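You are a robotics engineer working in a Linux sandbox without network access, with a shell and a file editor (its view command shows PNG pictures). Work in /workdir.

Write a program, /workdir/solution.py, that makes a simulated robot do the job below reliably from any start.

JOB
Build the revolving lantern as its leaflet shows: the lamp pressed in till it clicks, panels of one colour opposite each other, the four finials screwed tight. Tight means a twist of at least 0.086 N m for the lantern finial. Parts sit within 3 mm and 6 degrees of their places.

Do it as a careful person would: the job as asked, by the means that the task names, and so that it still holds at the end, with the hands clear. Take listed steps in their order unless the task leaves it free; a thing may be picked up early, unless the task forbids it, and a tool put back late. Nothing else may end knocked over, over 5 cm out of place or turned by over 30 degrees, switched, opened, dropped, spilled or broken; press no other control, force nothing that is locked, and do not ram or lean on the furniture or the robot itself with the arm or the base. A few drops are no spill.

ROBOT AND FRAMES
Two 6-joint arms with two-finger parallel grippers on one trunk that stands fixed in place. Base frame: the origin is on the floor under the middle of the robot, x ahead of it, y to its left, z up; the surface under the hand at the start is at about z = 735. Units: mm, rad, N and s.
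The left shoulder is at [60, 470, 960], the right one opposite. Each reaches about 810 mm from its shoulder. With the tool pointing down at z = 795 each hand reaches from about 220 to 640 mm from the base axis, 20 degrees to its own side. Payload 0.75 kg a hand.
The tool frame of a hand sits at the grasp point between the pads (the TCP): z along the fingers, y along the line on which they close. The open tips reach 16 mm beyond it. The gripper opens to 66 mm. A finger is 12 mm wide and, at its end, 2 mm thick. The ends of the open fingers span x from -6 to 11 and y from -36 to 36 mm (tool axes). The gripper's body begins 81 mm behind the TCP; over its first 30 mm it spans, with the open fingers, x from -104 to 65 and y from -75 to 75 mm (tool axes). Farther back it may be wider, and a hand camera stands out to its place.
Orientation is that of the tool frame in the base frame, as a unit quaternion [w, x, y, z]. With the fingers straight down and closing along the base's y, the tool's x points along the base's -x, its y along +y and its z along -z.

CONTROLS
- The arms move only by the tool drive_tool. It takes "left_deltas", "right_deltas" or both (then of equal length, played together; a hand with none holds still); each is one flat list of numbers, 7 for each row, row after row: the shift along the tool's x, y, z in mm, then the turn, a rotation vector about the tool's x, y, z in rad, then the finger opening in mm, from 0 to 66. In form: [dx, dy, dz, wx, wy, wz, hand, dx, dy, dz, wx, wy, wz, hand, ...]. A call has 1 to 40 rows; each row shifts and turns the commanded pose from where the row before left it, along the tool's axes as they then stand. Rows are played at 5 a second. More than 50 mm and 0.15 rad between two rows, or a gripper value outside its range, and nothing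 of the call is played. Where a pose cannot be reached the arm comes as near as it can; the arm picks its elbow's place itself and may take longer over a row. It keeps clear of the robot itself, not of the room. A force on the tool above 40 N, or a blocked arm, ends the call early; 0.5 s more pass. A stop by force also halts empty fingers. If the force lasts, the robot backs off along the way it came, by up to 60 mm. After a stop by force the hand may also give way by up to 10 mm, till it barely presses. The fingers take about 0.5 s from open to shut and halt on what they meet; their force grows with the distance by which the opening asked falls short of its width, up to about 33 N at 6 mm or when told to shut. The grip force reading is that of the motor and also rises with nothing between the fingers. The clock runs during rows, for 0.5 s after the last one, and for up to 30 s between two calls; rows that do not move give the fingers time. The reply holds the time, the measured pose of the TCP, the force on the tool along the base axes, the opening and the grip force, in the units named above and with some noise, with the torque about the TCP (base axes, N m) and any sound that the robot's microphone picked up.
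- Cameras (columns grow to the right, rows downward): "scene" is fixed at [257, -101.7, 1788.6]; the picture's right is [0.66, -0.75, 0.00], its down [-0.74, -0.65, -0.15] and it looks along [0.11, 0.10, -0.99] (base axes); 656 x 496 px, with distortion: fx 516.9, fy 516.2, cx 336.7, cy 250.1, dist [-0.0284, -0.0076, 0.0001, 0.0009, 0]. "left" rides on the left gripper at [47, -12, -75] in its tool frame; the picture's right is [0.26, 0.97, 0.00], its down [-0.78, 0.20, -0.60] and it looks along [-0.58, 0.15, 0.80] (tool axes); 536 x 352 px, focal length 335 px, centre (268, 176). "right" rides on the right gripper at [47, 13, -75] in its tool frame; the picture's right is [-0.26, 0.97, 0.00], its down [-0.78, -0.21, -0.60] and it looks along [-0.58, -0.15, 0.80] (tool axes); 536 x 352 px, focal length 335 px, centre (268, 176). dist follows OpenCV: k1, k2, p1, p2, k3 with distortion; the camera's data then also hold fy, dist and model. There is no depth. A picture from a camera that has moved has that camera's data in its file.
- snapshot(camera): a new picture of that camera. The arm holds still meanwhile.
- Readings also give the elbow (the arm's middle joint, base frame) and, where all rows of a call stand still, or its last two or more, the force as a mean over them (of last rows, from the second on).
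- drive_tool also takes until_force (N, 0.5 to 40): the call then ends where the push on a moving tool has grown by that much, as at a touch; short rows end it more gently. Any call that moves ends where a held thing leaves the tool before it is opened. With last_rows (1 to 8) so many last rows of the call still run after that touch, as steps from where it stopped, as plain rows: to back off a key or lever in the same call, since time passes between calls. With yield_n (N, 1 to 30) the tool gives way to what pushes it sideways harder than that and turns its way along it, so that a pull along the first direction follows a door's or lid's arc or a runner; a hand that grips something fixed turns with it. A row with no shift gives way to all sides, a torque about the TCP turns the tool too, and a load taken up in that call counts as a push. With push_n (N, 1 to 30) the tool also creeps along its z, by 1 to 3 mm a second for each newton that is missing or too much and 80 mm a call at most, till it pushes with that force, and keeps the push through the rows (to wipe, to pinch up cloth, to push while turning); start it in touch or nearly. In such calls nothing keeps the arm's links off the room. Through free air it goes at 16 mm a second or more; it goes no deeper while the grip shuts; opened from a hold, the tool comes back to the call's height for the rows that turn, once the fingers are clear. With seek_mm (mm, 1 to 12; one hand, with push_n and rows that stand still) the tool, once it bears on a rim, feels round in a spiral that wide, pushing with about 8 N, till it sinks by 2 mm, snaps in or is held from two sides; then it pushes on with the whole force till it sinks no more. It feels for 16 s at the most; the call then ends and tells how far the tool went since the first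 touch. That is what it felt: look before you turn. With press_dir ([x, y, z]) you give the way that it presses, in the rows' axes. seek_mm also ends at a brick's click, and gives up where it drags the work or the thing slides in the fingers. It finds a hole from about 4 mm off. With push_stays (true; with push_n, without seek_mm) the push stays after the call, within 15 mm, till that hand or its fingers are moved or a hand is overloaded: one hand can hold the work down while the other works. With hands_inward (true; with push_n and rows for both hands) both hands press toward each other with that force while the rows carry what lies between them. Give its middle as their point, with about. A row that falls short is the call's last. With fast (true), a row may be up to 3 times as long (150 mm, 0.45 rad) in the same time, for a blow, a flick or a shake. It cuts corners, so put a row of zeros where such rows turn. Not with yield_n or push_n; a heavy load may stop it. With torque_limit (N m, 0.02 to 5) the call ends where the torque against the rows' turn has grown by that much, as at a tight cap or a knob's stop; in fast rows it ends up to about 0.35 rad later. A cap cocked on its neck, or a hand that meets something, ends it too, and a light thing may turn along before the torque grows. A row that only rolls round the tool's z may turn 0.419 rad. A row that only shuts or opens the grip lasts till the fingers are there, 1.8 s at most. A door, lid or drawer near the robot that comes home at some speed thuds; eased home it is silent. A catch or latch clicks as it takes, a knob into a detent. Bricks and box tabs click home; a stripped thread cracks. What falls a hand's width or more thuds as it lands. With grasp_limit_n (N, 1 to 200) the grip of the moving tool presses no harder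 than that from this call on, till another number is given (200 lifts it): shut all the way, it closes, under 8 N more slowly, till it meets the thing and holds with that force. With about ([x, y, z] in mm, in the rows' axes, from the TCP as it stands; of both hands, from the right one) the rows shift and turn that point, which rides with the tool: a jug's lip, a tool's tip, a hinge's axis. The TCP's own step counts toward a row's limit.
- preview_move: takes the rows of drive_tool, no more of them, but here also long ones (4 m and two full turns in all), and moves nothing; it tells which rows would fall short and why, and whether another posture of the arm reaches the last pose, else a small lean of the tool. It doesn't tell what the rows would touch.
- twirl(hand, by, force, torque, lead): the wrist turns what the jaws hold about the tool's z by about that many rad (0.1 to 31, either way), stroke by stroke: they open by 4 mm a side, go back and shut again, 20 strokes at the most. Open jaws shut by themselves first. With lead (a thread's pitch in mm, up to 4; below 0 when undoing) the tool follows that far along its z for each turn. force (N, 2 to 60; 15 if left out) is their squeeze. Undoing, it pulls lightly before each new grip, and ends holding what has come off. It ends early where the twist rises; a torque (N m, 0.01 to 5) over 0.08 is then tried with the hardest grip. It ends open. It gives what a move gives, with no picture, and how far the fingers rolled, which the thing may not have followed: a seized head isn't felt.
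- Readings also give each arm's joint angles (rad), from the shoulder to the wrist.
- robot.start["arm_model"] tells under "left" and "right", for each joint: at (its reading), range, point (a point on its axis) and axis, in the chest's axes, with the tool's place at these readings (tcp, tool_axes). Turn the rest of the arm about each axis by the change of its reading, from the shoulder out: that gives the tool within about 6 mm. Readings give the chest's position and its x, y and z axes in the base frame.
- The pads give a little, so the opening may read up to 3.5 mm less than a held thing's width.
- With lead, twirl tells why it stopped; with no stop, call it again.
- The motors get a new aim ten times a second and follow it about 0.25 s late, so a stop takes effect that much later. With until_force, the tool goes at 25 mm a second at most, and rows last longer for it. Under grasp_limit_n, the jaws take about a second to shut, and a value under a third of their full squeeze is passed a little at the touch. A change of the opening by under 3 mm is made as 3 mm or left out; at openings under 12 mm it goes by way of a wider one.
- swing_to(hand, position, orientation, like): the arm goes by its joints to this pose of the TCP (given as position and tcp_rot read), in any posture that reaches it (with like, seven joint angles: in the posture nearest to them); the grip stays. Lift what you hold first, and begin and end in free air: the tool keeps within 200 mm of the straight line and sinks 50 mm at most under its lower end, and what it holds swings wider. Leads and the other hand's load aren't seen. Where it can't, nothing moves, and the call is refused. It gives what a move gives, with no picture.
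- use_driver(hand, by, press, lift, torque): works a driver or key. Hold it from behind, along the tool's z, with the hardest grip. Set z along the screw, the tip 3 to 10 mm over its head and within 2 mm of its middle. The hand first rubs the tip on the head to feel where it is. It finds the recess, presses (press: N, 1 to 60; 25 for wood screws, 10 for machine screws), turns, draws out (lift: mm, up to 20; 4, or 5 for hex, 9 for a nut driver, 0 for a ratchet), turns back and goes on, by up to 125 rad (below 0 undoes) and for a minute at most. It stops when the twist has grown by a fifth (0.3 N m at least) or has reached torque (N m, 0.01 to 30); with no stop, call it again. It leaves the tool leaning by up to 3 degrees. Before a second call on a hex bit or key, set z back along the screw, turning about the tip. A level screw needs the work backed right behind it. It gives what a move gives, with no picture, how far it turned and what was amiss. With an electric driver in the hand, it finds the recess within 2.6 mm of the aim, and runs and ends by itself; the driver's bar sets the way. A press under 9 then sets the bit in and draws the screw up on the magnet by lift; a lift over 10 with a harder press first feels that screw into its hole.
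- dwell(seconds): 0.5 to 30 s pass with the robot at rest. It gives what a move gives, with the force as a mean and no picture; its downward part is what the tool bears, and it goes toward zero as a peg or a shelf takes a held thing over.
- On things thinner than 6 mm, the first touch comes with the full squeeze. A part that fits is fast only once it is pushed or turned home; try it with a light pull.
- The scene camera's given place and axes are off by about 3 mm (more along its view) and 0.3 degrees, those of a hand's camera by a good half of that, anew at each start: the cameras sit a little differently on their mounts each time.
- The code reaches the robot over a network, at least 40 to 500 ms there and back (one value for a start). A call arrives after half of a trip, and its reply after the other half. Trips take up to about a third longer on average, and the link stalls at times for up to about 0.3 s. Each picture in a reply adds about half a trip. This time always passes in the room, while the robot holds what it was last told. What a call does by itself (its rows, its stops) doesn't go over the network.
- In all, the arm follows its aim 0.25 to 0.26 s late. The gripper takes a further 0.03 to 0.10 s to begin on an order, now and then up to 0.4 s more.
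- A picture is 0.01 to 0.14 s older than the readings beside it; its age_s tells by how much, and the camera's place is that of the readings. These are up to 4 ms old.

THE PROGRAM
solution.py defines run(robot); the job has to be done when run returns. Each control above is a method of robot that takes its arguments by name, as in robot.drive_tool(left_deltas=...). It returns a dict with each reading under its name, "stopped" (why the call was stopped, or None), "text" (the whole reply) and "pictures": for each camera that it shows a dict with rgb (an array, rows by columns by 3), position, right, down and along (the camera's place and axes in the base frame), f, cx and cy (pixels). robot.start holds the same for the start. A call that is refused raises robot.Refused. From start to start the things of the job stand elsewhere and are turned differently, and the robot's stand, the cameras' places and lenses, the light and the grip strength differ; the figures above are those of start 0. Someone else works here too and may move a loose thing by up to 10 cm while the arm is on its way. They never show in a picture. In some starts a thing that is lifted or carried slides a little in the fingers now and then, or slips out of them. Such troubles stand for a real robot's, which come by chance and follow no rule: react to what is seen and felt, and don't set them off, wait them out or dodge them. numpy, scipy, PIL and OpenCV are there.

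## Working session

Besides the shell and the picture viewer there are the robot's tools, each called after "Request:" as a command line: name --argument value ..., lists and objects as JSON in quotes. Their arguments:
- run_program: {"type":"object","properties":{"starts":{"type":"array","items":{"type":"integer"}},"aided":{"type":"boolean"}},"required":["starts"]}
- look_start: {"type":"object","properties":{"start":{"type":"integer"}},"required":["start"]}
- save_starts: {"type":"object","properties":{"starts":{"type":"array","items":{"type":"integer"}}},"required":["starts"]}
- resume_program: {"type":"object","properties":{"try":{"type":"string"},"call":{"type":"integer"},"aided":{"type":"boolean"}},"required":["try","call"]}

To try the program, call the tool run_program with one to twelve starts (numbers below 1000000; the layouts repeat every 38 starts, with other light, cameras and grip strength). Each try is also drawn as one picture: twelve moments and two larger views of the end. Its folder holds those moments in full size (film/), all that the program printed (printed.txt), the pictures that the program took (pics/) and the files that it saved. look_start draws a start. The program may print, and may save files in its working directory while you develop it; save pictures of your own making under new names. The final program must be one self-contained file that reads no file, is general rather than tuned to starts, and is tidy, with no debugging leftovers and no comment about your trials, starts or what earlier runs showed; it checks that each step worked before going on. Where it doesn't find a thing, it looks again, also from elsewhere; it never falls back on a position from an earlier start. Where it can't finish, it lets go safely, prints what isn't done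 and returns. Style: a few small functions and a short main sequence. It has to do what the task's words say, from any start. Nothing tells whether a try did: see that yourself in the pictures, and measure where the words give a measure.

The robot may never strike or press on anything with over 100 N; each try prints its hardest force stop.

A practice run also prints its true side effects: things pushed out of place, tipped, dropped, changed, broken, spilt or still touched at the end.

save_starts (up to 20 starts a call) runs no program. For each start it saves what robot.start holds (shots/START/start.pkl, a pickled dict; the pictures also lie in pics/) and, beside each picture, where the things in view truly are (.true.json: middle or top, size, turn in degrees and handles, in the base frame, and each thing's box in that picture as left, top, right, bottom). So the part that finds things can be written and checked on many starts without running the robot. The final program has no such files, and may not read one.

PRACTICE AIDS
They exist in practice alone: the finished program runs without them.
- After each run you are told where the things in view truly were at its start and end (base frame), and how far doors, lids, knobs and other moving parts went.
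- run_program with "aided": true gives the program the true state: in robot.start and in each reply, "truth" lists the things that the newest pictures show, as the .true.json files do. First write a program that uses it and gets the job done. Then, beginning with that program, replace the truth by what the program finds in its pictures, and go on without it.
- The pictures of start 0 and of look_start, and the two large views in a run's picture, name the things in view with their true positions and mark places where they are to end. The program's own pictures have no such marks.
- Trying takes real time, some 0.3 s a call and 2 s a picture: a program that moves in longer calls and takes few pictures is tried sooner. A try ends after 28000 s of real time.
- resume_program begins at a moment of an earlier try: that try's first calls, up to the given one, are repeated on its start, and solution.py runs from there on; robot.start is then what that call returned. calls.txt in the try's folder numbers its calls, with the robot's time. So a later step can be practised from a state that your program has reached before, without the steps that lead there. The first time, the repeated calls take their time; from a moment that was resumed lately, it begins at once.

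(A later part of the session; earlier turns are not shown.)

```bash
cd /workdir && ls && wc -l src/*.py
```

```text
__pycache__
build.py
cal6.pkl
cl.py
crop.py
dev.py
e1.py
e2.py
e3.py
e4.py
e5.py
ed.py
final_candidate.py
g1.py
g10.py
g11.py
g12.py
g2.py
g3.py
g4.py
g5.py
g6.py
g7.py
g8.py
g9.py
h.py
hid.py
last.sh
lint.py
m.png
m037.png
m45.png
mc.py
mem.txt
mont.py
mp.py
o1.txt
o2.txt
old
pics
rig.py
rp.pkl
rp.py
rq.py
rr.py
runs
rv.py
shots
show.py
show2.py
show3.py
solution.py
src
start0
t1.py
t10.py
t11.py
t12.py
t13.py
t14.py
t15.py
t16.py
t17.py
t18.py
t19.py
t2.py
t20.py
t21.py
t22.py
t23.py
t3.out
t3.py
t36.py
t37.py
t38.py
t39.py
t4.py
t40.py
t5.py
t6.py
t7.py
t8.py
t9.py
tr.py
v
x1.py
xl.py
   71 src/a_geom.py
  103 src/b_shape.py
   88 src/c_kin.py
  128 src/d_parts.py
  235 src/e_view.py
  164 src/f_arm.py
  229 src/g_world.py
  129 src/h_survey.py
  265 src/i_handle.py
  131 src/j_pass.py
  164 src/k_fit.py
   78 src/l_screw.py
  169 src/m_main.py
 1954 total
```

```bash
cd /workdir && cat src/a_geom.py src/b_shape.py src/c_kin.py src/d_parts.py
```

```text
import contextlib
import copy
import functools
import itertools
import math
from dataclasses import dataclass

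import cv2
import numpy as np
from scipy.optimize import least_squares
from scipy.spatial import ConvexHull
from scipy.spatial.transform import Rotation

UP = np.array([0.0, 0.0, 1.0])


# ---------------------------------------------------------------- poses (4 x 4, mm)

def unit(v):
    v = np.asarray(v, float)
    return v / (np.linalg.norm(v, axis=-1, keepdims=True) + 1e-12)


def pose(position=(0, 0, 0), rotation=np.eye(3)):
    T = np.eye(4)
    T[:3, :3], T[:3, 3] = rotation, position
    return T


def shift(x=0.0, y=0.0, z=0.0):
    return pose((x, y, z))


def turn(axis, degrees):
    i = "xyz".index(axis)
    j, k = (i + 1) % 3, (i + 2) % 3
    T = np.eye(4)
    T[j, j] = T[k, k] = np.cos(np.radians(degrees))
    T[k, j] = np.sin(np.radians(degrees))
    T[j, k] = -T[k, j]
    return T


def inv(T):
    return pose(-T[:3, :3].T @ T[:3, 3], T[:3, :3].T)


def apply(T, points):
    return np.asarray(points, float) @ T[:3, :3].T + T[:3, 3]


def nudged(T, step):
    """T shifted by step[:3] and turned about its own origin by step[3:], along the outer axes."""
    return pose(T[:3, 3] + step[:3], cv2.Rodrigues(np.array(step[3:], float))[0] @ T[:3, :3])


def gap(A, B):
    """The step that nudges A to B."""
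    return np.r_[B[:3, 3] - A[:3, 3], Rotation.from_matrix(B[:3, :3] @ A[:3, :3].T).as_rotvec()]


def heading(v):
    return np.degrees(np.arctan2(v[1], v[0]))


def wrap(degrees, period=360.0):
    return (degrees + period / 2) % period - period / 2


def angle(a, b):
    return np.degrees(np.arccos(np.clip(unit(a) @ unit(b), -1, 1)))


# ---------------------------------------------------------------- shapes

def box(x, y, z):
    """Corners of a box; each side is a (from, to) pair or a half width."""
    return np.array(list(itertools.product(*[s if np.ndim(s) else (-s, s) for s in (x, y, z)])), float)


def circle(r, z, n=24):
    a = np.arange(n) * 2 * np.pi / n
    return np.c_[r * np.cos(a), r * np.sin(a), np.full(n, float(z))]


def lathe(*profile, n=24):
    return np.vstack([circle(r, z, n) for r, z in profile])


def square(half, z):
    return box(half, half, (z, z))[[0, 2, 6, 4]]


def face(x, y, z):
    """An upright rectangle at some y."""
    return box(x, (y, y), z)[[0, 1, 5, 4]]


def moved(T, point_sets):
    return [apply(T, p) for p in point_sets]


def fourfold(*point_sets):
    return [p for a in (0, 90, 180, 270) for p in moved(turn("z", a), point_sets)]


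class Shape:
    """Convex solids and closed lines drawn on them, with sample points on all their edges."""

    def __init__(self, solids, lines=(), spacing=2.0):
        hulls = [ConvexHull(s) for s in solids]
        faces = [np.unique(h.equations.round(5), axis=0) for h in hulls]
        self.solids = [s[h.vertices] for s, h in zip(solids, hulls)]
        self.corners, self.lines = np.vstack(self.solids), list(lines)
        self.middle = (self.corners.min(0) + self.corners.max(0)) / 2
        self.radius = np.linalg.norm(self.corners - self.middle, axis=1).max()
        self.planes = np.vstack(faces)
        self.first = np.cumsum([0] + [len(f) for f in faces[:-1]])
        edges = [e for h in hulls for e in self.hull_edges(h)]
        edges += [(a, b, UP, UP) for line in lines for a, b in zip(line, np.roll(line, 1, 0))]
        rows = []
        for a, b, n1, n2 in edges:
            n, along = max(1, round(np.linalg.norm(b - a) / spacing)), unit(b - a)
            rows += [(a + (b - a) * (i + 0.5) / n, along, n1, n2) for i in range(n)]
        points, along, n1, n2 = np.array(rows).transpose(1, 0, 2)
        bend = (n1 * n2).sum(1)
        filled = sum(self.depth(points + 0.1 * d) < 0 for d in (n1 - n2, n2 - n1, n1 + n2))
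        keep = (bend > 0.5) | (filled % 2 == 0)
        self.points, self.along, self.n1, self.n2 = points[keep], along[keep], n1[keep], n2[keep]
        self.smooth = ((bend > 0.75) & (bend < 0.99999))[keep]
        self.sparse = self.points[np.unique((self.points / 5).round(), axis=0, return_index=True)[1]]

    @staticmethod
    def hull_edges(hull):
        for i, (corners, others) in enumerate(zip(hull.simplices, hull.neighbors)):
            for k, j in enumerate(others):
                n1, n2 = hull.equations[i, :3], hull.equations[j, :3]
                if i < j and n1 @ n2 < 0.9999:
                    yield (*hull.points[np.delete(corners, k)], n1, n2)

    def depth(self, points):
        """About how far each point lies outside the shape; below 0 inside it."""
        d = self.planes[:, :3] @ points.T + self.planes[:, 3:]
        return np.min([faces.max(0) for faces in np.split(d, self.first[1:])], axis=0)

    def hides(self, points, eye):
        """Which of the points the shape hides from the eye."""
        outside = points @ self.planes[:, :3].T + self.planes[:, 3] + 0.05
        rate = (eye - points) @ self.planes[:, :3].T + 1e-9
        at = -outside / rate
        enter = np.maximum.reduceat(np.where(rate < 0, at, 0), self.first, axis=1)
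        exit_ = np.minimum.reduceat(np.where(rate > 0, at, 1), self.first, axis=1)
        return (np.maximum(enter, 0) < np.minimum(exit_, 1)).any(1)

    def outline(self, eye):
        """Indices of the edge samples that show from the eye."""
        ray = eye - self.points
        grazed = (ray * self.n1).sum(1) * (ray * self.n2).sum(1) < 0
        index = np.flatnonzero(~self.smooth | grazed)
        return index[~self.hides(self.points[index], eye)]


def clearance(shape, at, others, enough=30.0):
    """Least distance, up to `enough`, from a shape at a pose to other (shape, pose) pairs."""
    least = enough
    for other, there in others:
        T = inv(there) @ at
        if np.linalg.norm(apply(T, shape.middle) - other.middle) < shape.radius + other.radius + enough:
            for a, b, move in ((shape, other, T), (other, shape, inv(T))):
                points = apply(move, a.sparse)
                near = (points > b.corners.min(0) - enough) & (points < b.corners.max(0) + enough)
                if near.all(1).any():
                    least = min(least, b.depth(points[near.all(1)]).min())
    return least


# ---------------------------------------------------------------- the arms' geometry

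SHOULDER = {"left": np.array([60.0, 470.0, 960.0]), "right": np.array([60.0, -470.0, 960.0])}
UPPER_ARM, FOREARM, HAND = np.array([60.0, 0.0, 300.0]), 300.0, 199.7
LOWEST = np.array([-1.5, -0.9, 0.45, -2.6, 0.13, -3.0])
HIGHEST = np.array([1.5, 1.2, 2.7, 2.6, 2.05, 3.0])
JOINT_AXES = (2, 1, 1, 2, 1, 2)


def links(side, q):
    """The frames of the six joints, then that of the tool."""
    steps = [SHOULDER[side], (0, 0, 0), UPPER_ARM, (0, 0, FOREARM), (0, 0, 0), (0, 0, 0)]
    frames, T = [], np.eye(4)
    for step, axis, a in zip(steps, JOINT_AXES, np.degrees(q)):
        T = T @ pose(step) @ turn("xyz"[axis], a)
        frames.append(T)
    return frames + [T @ shift(z=HAND)]


def tool_at(side, q):
    return links(side, q)[-1]


def joints_for(side, T):
    """Joint angles for a tool pose; out of reach, those of the outstretched arm."""
    w = T[:3, 3] - HAND * T[:3, 2] - SHOULDER[side]
    upper, lean, far = np.linalg.norm(UPPER_ARM), math.atan2(UPPER_ARM[0], UPPER_ARM[2]), np.linalg.norm(w)
    bend = math.acos(min(1, (far ** 2 - upper ** 2 - FOREARM ** 2) / (2 * upper * FOREARM)))
    waist, elbow = math.atan2(w[1], w[0]), bend + lean
    shoulder = math.atan2(math.hypot(w[0], w[1]), w[2]) - math.asin(FOREARM * math.sin(bend) / far) - lean
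    R = (turn("z", math.degrees(waist)) @ turn("y", math.degrees(shoulder + elbow)))[:3, :3].T @ T[:3, :3]
    return np.array([waist, shoulder, elbow, math.atan2(R[1, 2], R[0, 2]),
                     math.acos(min(1, R[2, 2])), math.atan2(R[2, 1], -R[2, 0])])


def lag(side, q, direction):
    """How far a command must lead the joints, against weight and friction, to bring them to q."""
    frames, load = links(side, q), np.zeros(6)
    for link, point, newtons in ((1, (20, 0, 200), 7.8), (2, (0, 0, 190), 7.4), (5, (-8, 0, 80), 8.3)):
        for j in range(link + 1):
            lever = (apply(frames[link], point) - frames[j][:3, 3]) / 1000
            load[j] += frames[j][:3, JOINT_AXES[j]] @ (-lever[1] * newtons, lever[0] * newtons, 0)
    sag = load * (0, 0.175, 0.095, 0.6, 0.4, 0) + (0, 0, 0, 0, 0.12, 0)
    friction = np.abs(load) * (0, 0.098, 0.11, 0, 0, 0) + (0.28, 0, 0, 0.12, 0.1, 0.28)
    return np.radians(friction * direction - sag)


def strain(q):
    """How awkward a posture is."""
    return abs(q[3]) / 3 + abs(q[5]) / 12 + max(0, 0.4 - q[4]) * 3 + max(0, 0.95 - q[2]) * 3


def pointing(point, bearing, tilt=0.0, roll=0.0):
    """A tool pose: fingers down and the camera facing `bearing`, then tilted that way and rolled."""
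    return pose(point) @ turn("z", bearing) @ turn("x", roll) @ turn("y", 180 - tilt)


def fingers(opening, tip=box(6.3, (0, 2.2), (16, 16)), root=box(27, (0, 25), (-46, -81))):
    finger = np.vstack([tip, root]) + (0, opening / 2, 0)
    return [finger, finger * (1, -1, 1)]


@functools.cache
def finger_shape(opening):
    """The fingers as their own camera sees them."""
    return Shape(fingers(opening, box((-3, 8), (0.5, 2.7), (17, 17)), box(20, (7, 28), (-46, -81))), spacing=50)


@functools.cache
def gripper_shape(side, opening):
    camera = box((20, 66), 11, (-97, -70)) + (0, MOUNT[side][1, 3], 0)
    return Shape(fingers(opening) + [camera, box(24, 75, (-101, -80)), box((-25, 37), 35, (-140, -98)),
                                     box((-104, -25), 24, (-145, -107)), box(40, 40, (-235, -140))], spacing=4)


FOREARM_SHAPE = Shape([box(32, 36, (-20, FOREARM))], spacing=10)
PLATFORM = Shape([box((-300, 186), 620, (-100, 0))], spacing=12), shift(z=842)


def nominal_mount(sign):
    right, along = unit([0.2557 * sign, 0.9668, 0]), unit([-0.5768, 0.1524 * sign, 0.8025])
    axes = Rotation.from_matrix(np.c_[right, np.cross(along, right), along]).as_matrix()
    return pose((47.2, -12.4 * sign, -75.8), axes)


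MOUNT = {"left": nominal_mount(1), "right": nominal_mount(-1)}


# ---------------------------------------------------------------- the kit

TABLE_Z, BOARD_Z = 735.0, 744.0
BOARD = box((-74, 546), (-369, 180), (-9, 0))
POST_HOLDERS = [shift(0, 50 * k, 20) @ turn("z", -90) for k in range(4)]
PANEL_HOLDERS = [shift(102.5 + 48 * k, 90.2, 0) @ turn("z", 90) for k in range(4)]
LEAFLET = np.array([(x, y, z) for y in (-315, 125) for x, z in ((340, 0), (546, 0), (546, 260), (480, 260))], float)
CORNER = shift(50, 50)
FULL_SQUEEZE = 200.0
TABLE = Shape([box((200, 1000), 900, (-60, 0))], spacing=500), shift(z=TABLE_Z)


def lying(height, step, lean=90):
    return [shift(z=height) @ turn("z", a) @ turn("y", lean) for a in range(0, 360, step)]


def standing(*yaws):
    return [turn("z", a) for a in yaws]


def rib(x, y):
    """The corner of a post that stands beside its grooves, which flare at the top."""
    return np.vstack([box((2.99 if x > y else g, 8), (2.99 if y > x else g, 8), z) * (x, y, 1)
                      for g, z in ((2.1, (0, 101)), (3.5, (105, 105)))])


@dataclass(eq=False)
class Kind:
    """A sort of part: its shape, its colour marks and the poses in which it rests on a top.

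    `layer` is where its edges show, `heart` and `width` where and how wide it is pinched, and
    `faint` the share of its edges below which it counts as not seen.
    """
    name: str
    shape: Shape
    marks: dict
    rests: list
    layer: str = "light"
    heart: tuple = (0, 0, 0)
    width: float = 0.0
    squeeze: float = FULL_SQUEEZE
    faint: float = 0.33


BASE = Kind("base",
            Shape([box(65, 65, (2.3, 10)), box(57, 57, (0, 12.5)), lathe((19.2, 12.5), (19.2, 20.2), n=32)]
                  + fourfold(apply(CORNER, box(9.8, 9.8, (12.5, 31))), box((43, 57), 40.2, (12.5, 31))),
                  [circle(14.3, 20.2, 32)] + fourfold(apply(CORNER, square(4.7, 31)), face(36.3, 57, (18.6, 22.6)))),
            {"brown": np.vstack([circle(50, 31, 4), circle(33, 12.5, 8), circle(4, 12.5, 4)]),
             "gold": circle(16.7, 20.2, 12)},
            standing(*range(0, 90, 4)), heart=(0, 0, 22), width=14)
ROOF = Kind("roof",
            Shape(fourfold(box((35, 65), (35, 65), (0, 8)), box((40, 65), 35, (0, 8)))
                  + [box(40, 5, (0, 8)), box(5, 40, (0, 8)), lathe((12.5, 8), (7.5, 15)),
                     lathe((7.5, 15), (7.5, 20)), lathe((10, 20), (12, 22), (12, 30), (10, 32))],
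                  fourfold(apply(CORNER, circle(3.3, 8, 12)))),
            {"brown": np.vstack([circle(52, 8, 12), square(58, 8)]), "gold": lathe((5, 30), (5, 15), n=4)},
            standing(*range(0, 90, 4)), heart=(0, 0, 25), width=24)
DRUM = Kind("drum",
            Shape([lathe((26.7, 0), (26.7, 61.5), n=48), lathe((5.8, 61), (5.8, 68))],
                  [circle(2.4, 68, 16)] + [circle(26.7, z, 48) for z in (4.5, 9.1, 53.2, 56.4)]),
            {"gilt": lathe((13, 62), (21, 62), n=12)},
            standing(0), heart=(0, 0, 48), width=54, squeeze=6)
LAMP = Kind("lamp",
            Shape([lathe((13, 0), (14, 1), (14, 36), (13, 37)), lathe((7, 37), (9, 47), (2.7, 60.5), n=16),
                   lathe((1.35, 60.5), (1.35, 93), (0.3, 97), n=12), lathe((4.7, 83.5), (4.7, 86.5), n=16)],
                  spacing=1.5),
            {"white": lathe((7, 7), (7, 18), (7, 30), n=4), "gold": lathe((2, 45), (2, 52), n=4)},
            standing(0) + lying(14, 8), heart=(0, 0, 22), width=28)
FINIAL = Kind("finial",
              Shape([lathe((9.2, 0), (9.2, 14.4), (6.4, 18.8), (1.1, 25), n=20)], spacing=1),
              {"gold": lathe((6, 3), (6, 12), (2, 19), n=6)},
              standing(0) + lying(9, 15) + lying(16.3, 30, 128), "gold",
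              heart=(0, 0, 9), width=18.2, faint=0.24)
POST = Kind("post",
            Shape([box((-8, 3), (-8, 3), (0, 105)), rib(1, -1), rib(-1, 1), rib(1, 1),
                   box(4.4, 4.4, (-18, 0)), lathe((2.5, 105), (2.5, 120), (1.5, 121), n=16)],
                  [apply(turn("z", a), face(2, -8, (7.3, 97.7))) for a in (0, -90)], spacing=1.5),
            {"brown": lathe((3, 10), (3, 50), (3, 95), n=4), "gold": lathe((0.5, 111), (0.5, 117), n=3)},
            lying(8, 6), heart=(0, 0, 52), width=16)
PANEL = Kind("panel",
             Shape([box(46.5, 1.5, (0, 103))], [face(39.6, y, (6.9, 96)) for y in (-1.5, 1.5)]),
             {"vivid": np.vstack([box(x, (0, 0), (15, 88))[[0, 1, 4, 5]] for x in (10, 32)])},
             [T @ turn("z", 90) for T in lying(1.5, 6)[:30]], heart=(0, 0, 51.5), width=3)
HOLDERS = [box(16, (50 * k - 16, 50 * k + 16), (0, 20)) for k in range(4)]
HOLDERS += [apply(T, box(55, 6.5, (0, 17.5))) for T in PANEL_HOLDERS]
RACKED = [(POST, T) for T in POST_HOLDERS[::-1]] + [(PANEL, T) for T in PANEL_HOLDERS]
BENCH = Kind("work board", Shape([BOARD, LEAFLET] + HOLDERS, spacing=5), {}, [])
TOWER = Shape([box(65, 65, (0, 170))], spacing=5)
RACKS = Kind("racks",
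             Shape([BOARD] + HOLDERS + [apply(T, box(8, 8, (0, 105))) for T in POST_HOLDERS]
                   + [apply(T, PANEL.shape.corners) for T in PANEL_HOLDERS], spacing=5),
             {"brown": np.vstack([apply(T, POST.marks["brown"]) for T in POST_HOLDERS]),
              "vivid": np.vstack([apply(T, PANEL.marks["vivid"]) for T in PANEL_HOLDERS]),
              "wood": np.array([(x, y, 0) for x in (-66, 150, 300) for y in (-361, -200, 172)], float)},
             standing(*np.arange(-8, 8.1, 1)))


def distance_apart(kind, A, B):
    """How far the farthest corner of a kind moves between two poses."""
    return np.linalg.norm(apply(A, kind.shape.corners) - apply(B, kind.shape.corners), axis=1).max()


@dataclass(eq=False)
class Thing:
    kind: Kind
    pose: np.ndarray
    seat: np.ndarray = None
    red: bool = False
    astray: bool = False

    @property
    def body(self):
        return self.kind.shape, self.pose

    @property
    def heart(self):
        return apply(self.pose, self.kind.heart)

    @property
    def solids(self):
        return moved(self.pose, self.kind.shape.solids)

    @property
    def upright(self):
        return angle(self.pose[:3, 2], UP) < 25
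```

```bash
cd /workdir && cat src/e_view.py src/f_arm.py
```

```text
# ---------------------------------------------------------------- pictures

def ramp(x, low, high):
    return np.clip((x - low) / (high - low), 0, 1)


def camera_of(picture):
    axes = np.c_[picture["right"], picture["down"], picture["along"]]
    return pose(picture["position"], Rotation.from_matrix(axes).as_matrix())


class View:
    """A picture, prepared for finding edges and colours, with the place of its camera."""

    def __init__(self, picture, camera, hand=()):
        self.camera, self.hand = camera, list(hand)
        self.lens = np.array([[picture["f"], 0, picture["cx"] - 0.5],
                              [0, picture.get("fy", picture["f"]), picture["cy"] - 0.5], [0, 0, 1]])
        rgb = cv2.undistort(picture["rgb"], self.lens, np.array(picture.get("dist", [0.0] * 5))).astype(np.float32)
        red, green, blue = np.log(cv2.GaussianBlur(rgb, (0, 0), 0.8) + 6).transpose(2, 0, 1)
        gold = ramp(green - blue, 0.5, 0.9)
        self.colours = {"gold": gold, "gilt": cv2.dilate(ramp(green - blue, 0.48, 0.68), np.ones((5, 5))),
                        "white": ramp(red - blue, 0.45, 0.3) * ramp(green, 4.2, 4.5),
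                        "brown": ramp(red - green, 0.28, 0.4) * (1 - gold),
                        "vivid": np.maximum(gold, ramp(red - green, 0.7, 0.9)),
                        "wood": ramp(red - green, 0.4, 0.3) * ramp(green - blue, 0.15, 0.25) * (1 - gold)}
        self.layers = {"light": cv2.GaussianBlur(np.sqrt(rgb * 255), (0, 0), 0.6),
                       "gold": np.dstack([60 * ramp(green - blue, 0.35, 0.95)] * 3)}
        grey = (red < 4.45) & (np.abs(red - blue) < 0.36) & (red - green < 0.22)
        grey = cv2.morphologyEx(grey.astype(np.uint8), cv2.MORPH_OPEN, np.ones((7, 7)))
        self.blind = cv2.dilate(grey, np.ones((7, 7))) > 0
        self.size = self.blind.shape[::-1]
        self.edge_maps = {}

    def project(self, points):
        p = apply(inv(self.camera), points) @ self.lens.T
        return p[:, :2] / np.maximum(p[:, 2:], 1)

    def covered(self, solids, border=3):
        """The pixels that convex solids take up."""
        mask = np.zeros(self.blind.shape, np.uint8)
        for solid in solids:
            if apply(inv(self.camera), solid)[:, 2].min() > 1:
                hull = cv2.convexHull(self.project(solid).round().clip(-30000, 30000).astype(np.int32))
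                cv2.fillConvexPoly(mask, hull, 1)
        return cv2.dilate(mask, np.ones((2 * border + 1,) * 2)) > 0

    def sees(self, points):
        uv = self.project(points).round().astype(int)
        inside = (uv > 2).all(1) & (uv < np.array(self.size) - 3).all(1)
        in_hand = np.linalg.norm(points - self.camera[:3, 3], axis=1) < 112
        inside[inside] = in_hand[inside] | ~self.blind[uv[inside, 1], uv[inside, 0]]
        return inside

    def normals(self, points, along):
        t = unit(self.project(points + 0.1 * along) - self.project(points))
        return np.c_[-t[:, 1], t[:, 0]]

    def edges(self, layer):
        """For each of twelve directions, a map of where the picture changes along it."""
        if layer not in self.edge_maps:
            gx, gy = (cv2.Sobel(self.layers[layer], -1, *d) / 8 for d in ((1, 0), (0, 1)))
            slopes = [np.linalg.norm(gx * math.cos(a) + gy * math.sin(a), axis=2)
                      for a in np.arange(12) * np.pi / 12]
            self.edge_maps[layer] = [cv2.GaussianBlur(ramp(slopes[k] - slopes[k - 6], 1, 9), (0, 0), 1.2)
                                     for k in range(12)]
        return self.edge_maps[layer]

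    def slopes(self, layer, uv, normals, steps):
        """How fast the picture changes across each edge, at half-pixel steps along its normal."""
        profile, steps = 0, np.r_[steps[0] - 0.5, steps, steps[-1] + 0.5]
        for aside in (-1, 0, 1):
            at = uv[:, None] + aside * normals[:, None, ::-1] * (1, -1) + steps[:, None] * normals[:, None]
            profile += cv2.remap(self.layers[layer], at.astype(np.float32), None, cv2.INTER_LINEAR,
                                 borderMode=cv2.BORDER_REPLICATE) / 3
        return np.linalg.norm(profile[:, 2:] - profile[:, :-2], axis=2)

    def match(self, layer, uv, normals, reach):
        """How far along its normal each pixel lies from a clear edge, and how clear that is."""
        steps = np.arange(-reach - 0.5, reach + 0.51, 0.5)
        slope = self.slopes(layer, uv, normals, steps)
        before, here, after = slope[:, :-2], slope[:, 1:-1], slope[:, 2:]
        nearness = np.exp(-0.5 * (steps[1:-1] / (0.6 * reach)) ** 2)
        merit = ((here >= after) & (here > before)) * np.minimum(here, 25) * nearness
        best = np.arange(len(uv)), merit.argmax(1)
        vertex = 0.25 * (before - after)[best] / np.minimum((before - 2 * here + after)[best], -1e-6)
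        weight = ramp(here[best], 3, 13) * (merit[best] > 0)
        return np.where(weight > 0, steps[1:-1][best[1]] + vertex, 0), weight

    def trace(self, thing, index):
        """Pixels and normals of a thing's edge samples, the samples, and how their pixels move with them."""
        shape = thing.kind.shape
        points = apply(thing.pose, shape.points[index])
        normals = self.normals(points, shape.along[index] @ thing.pose[:3, :3].T)
        p = apply(inv(self.camera), points)
        gradients = np.c_[normals, -(normals * p[:, :2]).sum(1) / p[:, 2]] * self.lens[0, 0] / p[:, 2:]
        return self.project(points), normals, points, gradients @ self.camera[:3, :3].T


def search(view, kind, rests, centre, span, known=()):
    """Slide the kind in each of its rests over a level area, leaving out what the known solids cover.

    Gives (score, pose) pairs, best first.
    """
    pitch = np.linalg.norm(centre - view.camera[:3, 3]) / view.lens[0, 0]
    half = (np.ones(2) * span / pitch).astype(int)
    size = tuple(2 * half + 1)
    hidden = view.blind | view.covered(known)
    maps = {name: np.where(hidden, 0.25, m).astype(np.float32)
            for name, m in [*enumerate(view.edges(kind.layer)), *view.colours.items()]}
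    to_pixels = view.lens @ inv(view.camera)[:3]

    def mean(names, points):
        total = np.zeros(size[::-1], np.float32)
        for name, point in zip(names, points):
            H = to_pixels @ np.array([[pitch, 0, 0, 0], [0, pitch, 0, 0], [*point - pitch * np.r_[half, 0], 1]]).T
            total += cv2.warpPerspective(maps[name], H, size, flags=cv2.WARP_INVERSE_MAP, borderValue=0.25)
        return total / len(points)

    scores, rests = [], [shift(*-apply(rest, kind.heart)[:2]) @ rest for rest in rests]
    for rest in rests:
        T = pose(centre) @ rest
        index = kind.shape.outline(apply(inv(T), view.camera[:3, 3]))
        index = index[np.linspace(0, len(index) - 1, 60 + int(kind.shape.radius)).astype(int)]
        points = apply(T, kind.shape.points[index])
        normals = view.normals(points, kind.shape.along[index] @ T[:3, :3].T)
        score = mean(np.round(heading(normals.T) / 15).astype(int) % 12, points)
        for colour, marks in kind.marks.items():
            score *= mean([colour] * len(marks), apply(T, marks)) ** (1 / len(kind.marks))
        scores.append(np.sqrt(score))
    best, which = np.max(scores, 0), np.argmax(scores, 0)
    peaks = np.argwhere(best == cv2.dilate(best, np.ones((5, 5))))
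    peaks = sorted(map(tuple, peaks), key=lambda p: -best[p])[:40]
    return [(best[p], pose(centre + pitch * np.r_[p[::-1] - half, 0]) @ rests[which[p]]) for p in peaks]


def leverage(frame, points, gradients):
    """How much the pixels move as the points shift along, and turn about, the frame's axes."""
    gradients = gradients @ frame[:3, :3]
    return np.c_[gradients, np.cross(apply(inv(frame), points), gradients)]


def stepped(T, frame, step):
    return frame @ nudged(np.eye(4), step) @ inv(frame) @ T


def traces(views, free, shown):
    """For each thing in each view: its edge samples' pixels and normals, and how they move with all poses."""
    for (v, t), index in shown.items():
        uv, normals, points, gradients = views[v].trace(free[t][0], index)
        moves = np.zeros((len(uv), len(free), 6))
        moves[:, t] = leverage(free[t][1], points, gradients)
        if v:
            moves[:, -1] -= leverage(free[-1][1], points, gradients)
        yield v, t, uv, normals, moves.reshape(len(uv), -1)


def rough_fit(views, free, shown, slack):
    """The steps, within the slack, after which most edge samples meet edges of the views."""
    few = {key: index[np.linspace(0, len(index) - 1, min(len(index), 130)).astype(int)] for key, index in shown.items()}
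    edges, moves = zip(*[(views[v].slopes(free[t][0].kind.layer, uv, normals, np.arange(-60, 60.1, 0.5)), moves)
                         for v, t, uv, normals, moves in traces(views, free, few)])
    edges, moves = ramp(np.vstack(edges), 2, 11), (2 * np.vstack(moves) * slack).astype(np.float32)
    random, best = np.random.default_rng(0), np.zeros((1, len(slack)))
    for spread, blur in ((1, 5), (0.5, 4), (0.3, 3), (0.2, 2), (0.12, 1.5), (0.06, 1)):
        for _ in free:
            x = best[random.integers(len(best), size=3000)] + spread * random.normal(size=(3000, len(slack)))
            x = np.vstack([best, x]).astype(np.float32)
            near = cv2.GaussianBlur(edges, (0, 0), blur, sigmaY=0.01) - cv2.blur(edges, (31, 1)) / 2
            score = near[np.arange(len(edges)), (x @ moves.T + 120.5).astype(int).clip(0, 240)].mean(1)
            best = x[np.argsort(0.006 / len(few) * (x ** 2).sum(1) - score)[:60]]
    return best[0] * slack


def refine(views, free, around=(), reaches=(4, 3, 3, 2, 2, 1.5, 1.5)):
    """Fit poses to the edges in the views. The cameras of all views but the first ride on the last thing.

    `free` lists (thing, frame, slack): how far (mm, degrees) the thing may be off along the frame's axes.
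    Gives for each thing the share of its edges that were found, and the weight matrix of the fit.
    """
    things = [thing for thing, _, _ in free]
    starts, riders = [thing.pose for thing in things], [inv(things[-1].pose) @ view.camera for view in views[1:]]
    slack = np.concatenate([np.r_[s[:3], np.radians(s[3:])] for _, _, s in free])

    def place(x):
        for (thing, frame, _), start, step in zip(free, starts, x.reshape(-1, 6)):
            thing.pose = stepped(start, frame, step)
        for view, rider in zip(views[1:], riders):
            view.camera = things[-1].pose @ rider

    def visible():
        shown = {(v, t): showing(view, thing, [other.body for other in things if other is not thing] + [*around])
                 for v, view in enumerate(views) for t, thing in enumerate(things[:-1] if v else things)}
        return {key: index for key, index in shown.items() if len(index) > 5}

    shown = visible()
    x = rough_fit(views, free, shown, slack) if shown else 0 * slack
    place(x)
    for round_, reach in enumerate(reaches):
        normal, pull, found = np.diag(slack ** -2), -x / slack ** 2, np.zeros((len(things), 2))
        shown = shown if round_ % 4 else visible()
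        for v, t, uv, normals, moves in traces(views, free, shown):
            miss, weight = views[v].match(things[t].kind.layer, uv, normals, reach)
            found[t] += (weight * (np.abs(miss) < 1)).sum(), len(uv)
            weight = weight / (1 + (miss / (0.4 * reach)) ** 2) / (1 + len(uv) / 150)
            normal += moves.T @ (moves * weight[:, None])
            pull += moves.T @ (weight * miss)
        x = x + np.linalg.solve(normal, pull)
        place(x)
    return found[:, 0] / (found[:, 1] + 5), normal


def best_fit(view, thing, frame, slack, around=(), starts=None):
    """Fit the thing from its pose, or from one start after another till it fits well. Gives the share and the pose."""
    results = []
    for start in starts or [thing.pose]:
        trial = Thing(thing.kind, start)
        found, _ = refine([view], [(trial, frame, slack)], around)
        results.append((found[0], trial.pose))
        if found[0] > 0.78:
            break
    return max(results, key=lambda r: r[0] - 0.003 * np.linalg.norm(apply(r[1], thing.kind.heart) - thing.heart))


def showing(view, thing, others):
    """Indices of the thing's edge samples that the view shows."""
    eye, shape = view.camera[:3, 3], thing.kind.shape
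    index = shape.outline(apply(inv(thing.pose), eye))
    index = index[view.sees(apply(thing.pose, shape.points[index]))]
    for other, at in view.hand + others:
        if len(index):
            index = index[~other.hides(apply(inv(at) @ thing.pose, shape.points[index]), apply(inv(at), eye))]
    return index


# ---------------------------------------------------------------- one arm

IN_HAND = (2, 1, 2, 1, 3, 1)


class Trouble(Exception):
    """A step went wrong and may be tried again."""


class NoWay(Trouble):
    """No way was found to do a step as things stand."""


class Arm:
    """Drives one arm in true coordinates, making up for its joints' offsets, sag and friction."""

    def __init__(self, robot, side):
        self.robot, self.side = robot, side
        self.offsets, self.mount = np.zeros(6), MOUNT[side]
        self.opening, self.held, self.grip, self.sounds = 66.0, None, None, []
        self.take_in(robot.start)
        self.anchor()

    @property
    def joints(self):
        return self.read + self.offsets

    @property
    def pose(self):
        return tool_at(self.side, self.joints)

    def solve(self, T, spare=0.0):
        """The true joint angles for a tool pose, or None if the arm can't take it."""
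        q = joints_for(self.side, T)
        return q if np.all((q - self.offsets > LOWEST + spare) & (q - self.offsets < HIGHEST - spare)) else None

    def bodies(self, q=None, opening=None):
        frames = links(self.side, self.joints if q is None else q)
        bodies = [(gripper_shape(self.side, round(opening or self.opening)), frames[6]), (FOREARM_SHAPE, frames[2])]
        return bodies + ([(self.held.kind.shape, frames[6] @ self.grip)] if self.held else [])

    def take_in(self, reply):
        w, x, y, z = reply[self.side + "_tcp_rot"]
        self.set_reading(pose(reply[self.side + "_position"], Rotation.from_quat([x, y, z, w]).as_matrix()))
        self.reply, self.width = reply, reply[self.side + "_grip_width"]
        self.sounds.append(reply.get("heard") or "")

    def set_reading(self, T):
        self.read = joints_for(self.side, T)
        if self.held:
            self.held.pose = self.pose @ self.grip

    def anchor(self):
        """Take the command to lie where it would hold the arm at its reading."""
        self.aim = self.read + lag(self.side, self.read, 0)

    def hold(self, thing):
        self.held, self.grip = thing, inv(self.pose) @ thing.pose

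    def view(self):
        picture = self.robot.snapshot(camera=self.side)["pictures"][self.side]
        self.set_reading(camera_of(picture) @ inv(MOUNT[self.side]))
        view = View(picture, self.pose @ self.mount, [(finger_shape(round(self.width)), self.pose)])
        view.blind |= view.covered(moved(self.pose, fingers(self.width, root=box(27, (4, 32), (-46, -50)))), 2)
        return view

    def fit_held(self, view, slack=IN_HAND, around=()):
        """Fit the held thing, which may have slid down or swung about the pads. Gives the share and the pose."""
        pads = self.pose @ shift(z=8)
        ways = itertools.product((0, 5, 10, 15, -5), range(-72, 73, 12) if self.held.kind is PANEL else (0,))
        starts = [shift(z=-drop) @ pads @ turn("y", swing) @ inv(pads) @ self.held.pose
                  for drop, swing in sorted(ways, key=lambda way: abs(way[0]) + abs(way[1]) / 2)]
        found, T = best_fit(view, self.held, self.pose, slack, around, starts)
        NOTE("grip", self.held.kind.name, round(found, 2), gap(np.eye(4), inv(self.pose) @ T @ inv(self.grip)), (apply(T, self.held.kind.heart) - self.held.heart).round(1))
        return found, T

    def check_grip(self, view, slack=IN_HAND, around=()):
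        """Measure how the held thing sits. Gives whether the view showed it."""
        found, T = self.fit_held(view, slack, around)
        if found > 0.33:
            self.held.pose = T
            self.hold(self.held)
        return found > 0.33

    def play(self, rows, **options):
        for first in range(0, len(rows), 40):
            deltas = [float(v) for row in rows[first:first + 40] for v in (*row, self.opening)]
            try:
                self.take_in(self.robot.drive_tool(**{self.side + "_deltas": deltas}, **options))
            except self.robot.Refused as refusal:
                self.anchor()
                raise Trouble(f"a move of the {self.side} arm was refused: {refusal}") from refusal
            if self.held and self.width < 0.3:
                thing, self.held = self.held, None
                thing.pose, thing.astray = pose(UP * (BOARD_Z - thing.heart[2])) @ thing.pose, True
                self.anchor()
                raise Trouble(f"the {thing.kind.name} slipped from the {self.side} hand")
            if self.reply["stopped"] or "out of reach" in self.reply["text"]:
                self.anchor()
                return False
        return True

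    def follow(self, path, trust=0.4, rest=0):
        """Go through the joint angles, one to a row. `trust` is how much of the miss is taken as lasting."""
        trail, rows, before = [self.joints] * 3 + list(path), [], tool_at(self.side, self.aim)
        for earlier, q in zip(trail, trail[3:]):
            direction = np.clip((q - earlier) / 0.003, -1, 1)
            self.aim = q - self.offsets + lag(self.side, q, direction)
            after = tool_at(self.side, self.aim)
            rows += rows_between(before, after)
            before = after
        if not self.play(rows + [np.zeros(6)] * rest):
            raise Trouble(f"the {self.side} arm was stopped: {self.reply['stopped'] or 'out of reach'}")
        self.aim += trust * (self.joints - path[-1])

    def line(self, T, step=25.0, **options):
        """Straight to a pose, `step` mm to a row."""
        start = self.pose
        move = gap(start, T)
        n = math.ceil(max(np.linalg.norm(move[:3]) / step, np.linalg.norm(move[3:]) / 0.1, 1))
        self.follow([joints_for(self.side, nudged(start, move * (i + 1) / n)) for i in range(n)], **options)

    def settle(self, T, within=0.8, tries=4, point=(0, 0, 0)):
        """Correct the pose till a point of the tool is near where T has it, or the tool bears on something."""
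        for _ in range(tries):
            if np.linalg.norm(apply(self.pose, point) - apply(T, point)) < within \
                    or np.linalg.norm(self.reply[self.side + "_contact_force"]) > 18:
                return
            self.line(T)

    def press(self, T, depth, step=8.0):
        """Aim `depth` mm below a pose, and a little inward, since a soft arm that presses down slides outward."""
        inward = unit((SHOULDER[self.side] - T[:3, 3]) * (1, 1, 0))
        self.line(pose(depth * (0.25 * inward - UP)) @ T, step, trust=0)

    def roll(self, by, pace=0.4, **options):
        """Turn the last joint, `pace` rad to a row. Gives whether it went all the way."""
        n = math.ceil(abs(by) / pace)
        self.aim[5] += by
        return self.play([(0, 0, 0, 0, 0, by / n)] * n, **options)

    def set_opening(self, opening, **options):
        self.opening = float(opening)
        self.play([np.zeros(6)] * 2, **options)


def rows_between(before, after):
    """Rows that take the commanded pose from one pose to another."""
    move = gap(before, after)
    n = math.ceil(max(np.linalg.norm(move[:3]) / 49, np.linalg.norm(move[3:]) / 0.148, 1))
    poses = [nudged(before, move * i / n) for i in range(n + 1)]
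    return [gap(np.eye(4), inv(a) @ b) for a, b in zip(poses, poses[1:])]


def joint_path(side, stations):
    """Joint angles through the stations, about a row apart."""
    path = []
    for a, b in zip(stations, stations[1:]):
        move = gap(tool_at(side, a), tool_at(side, b))
        n = math.ceil(max(np.linalg.norm(move[:3]) / 36, np.linalg.norm(move[3:]) / 0.125, *np.abs(b - a) / 0.135))
        path += [a + (b - a) * (i + 1) / n for i in range(n)]
    return path or stations[-1:]
```

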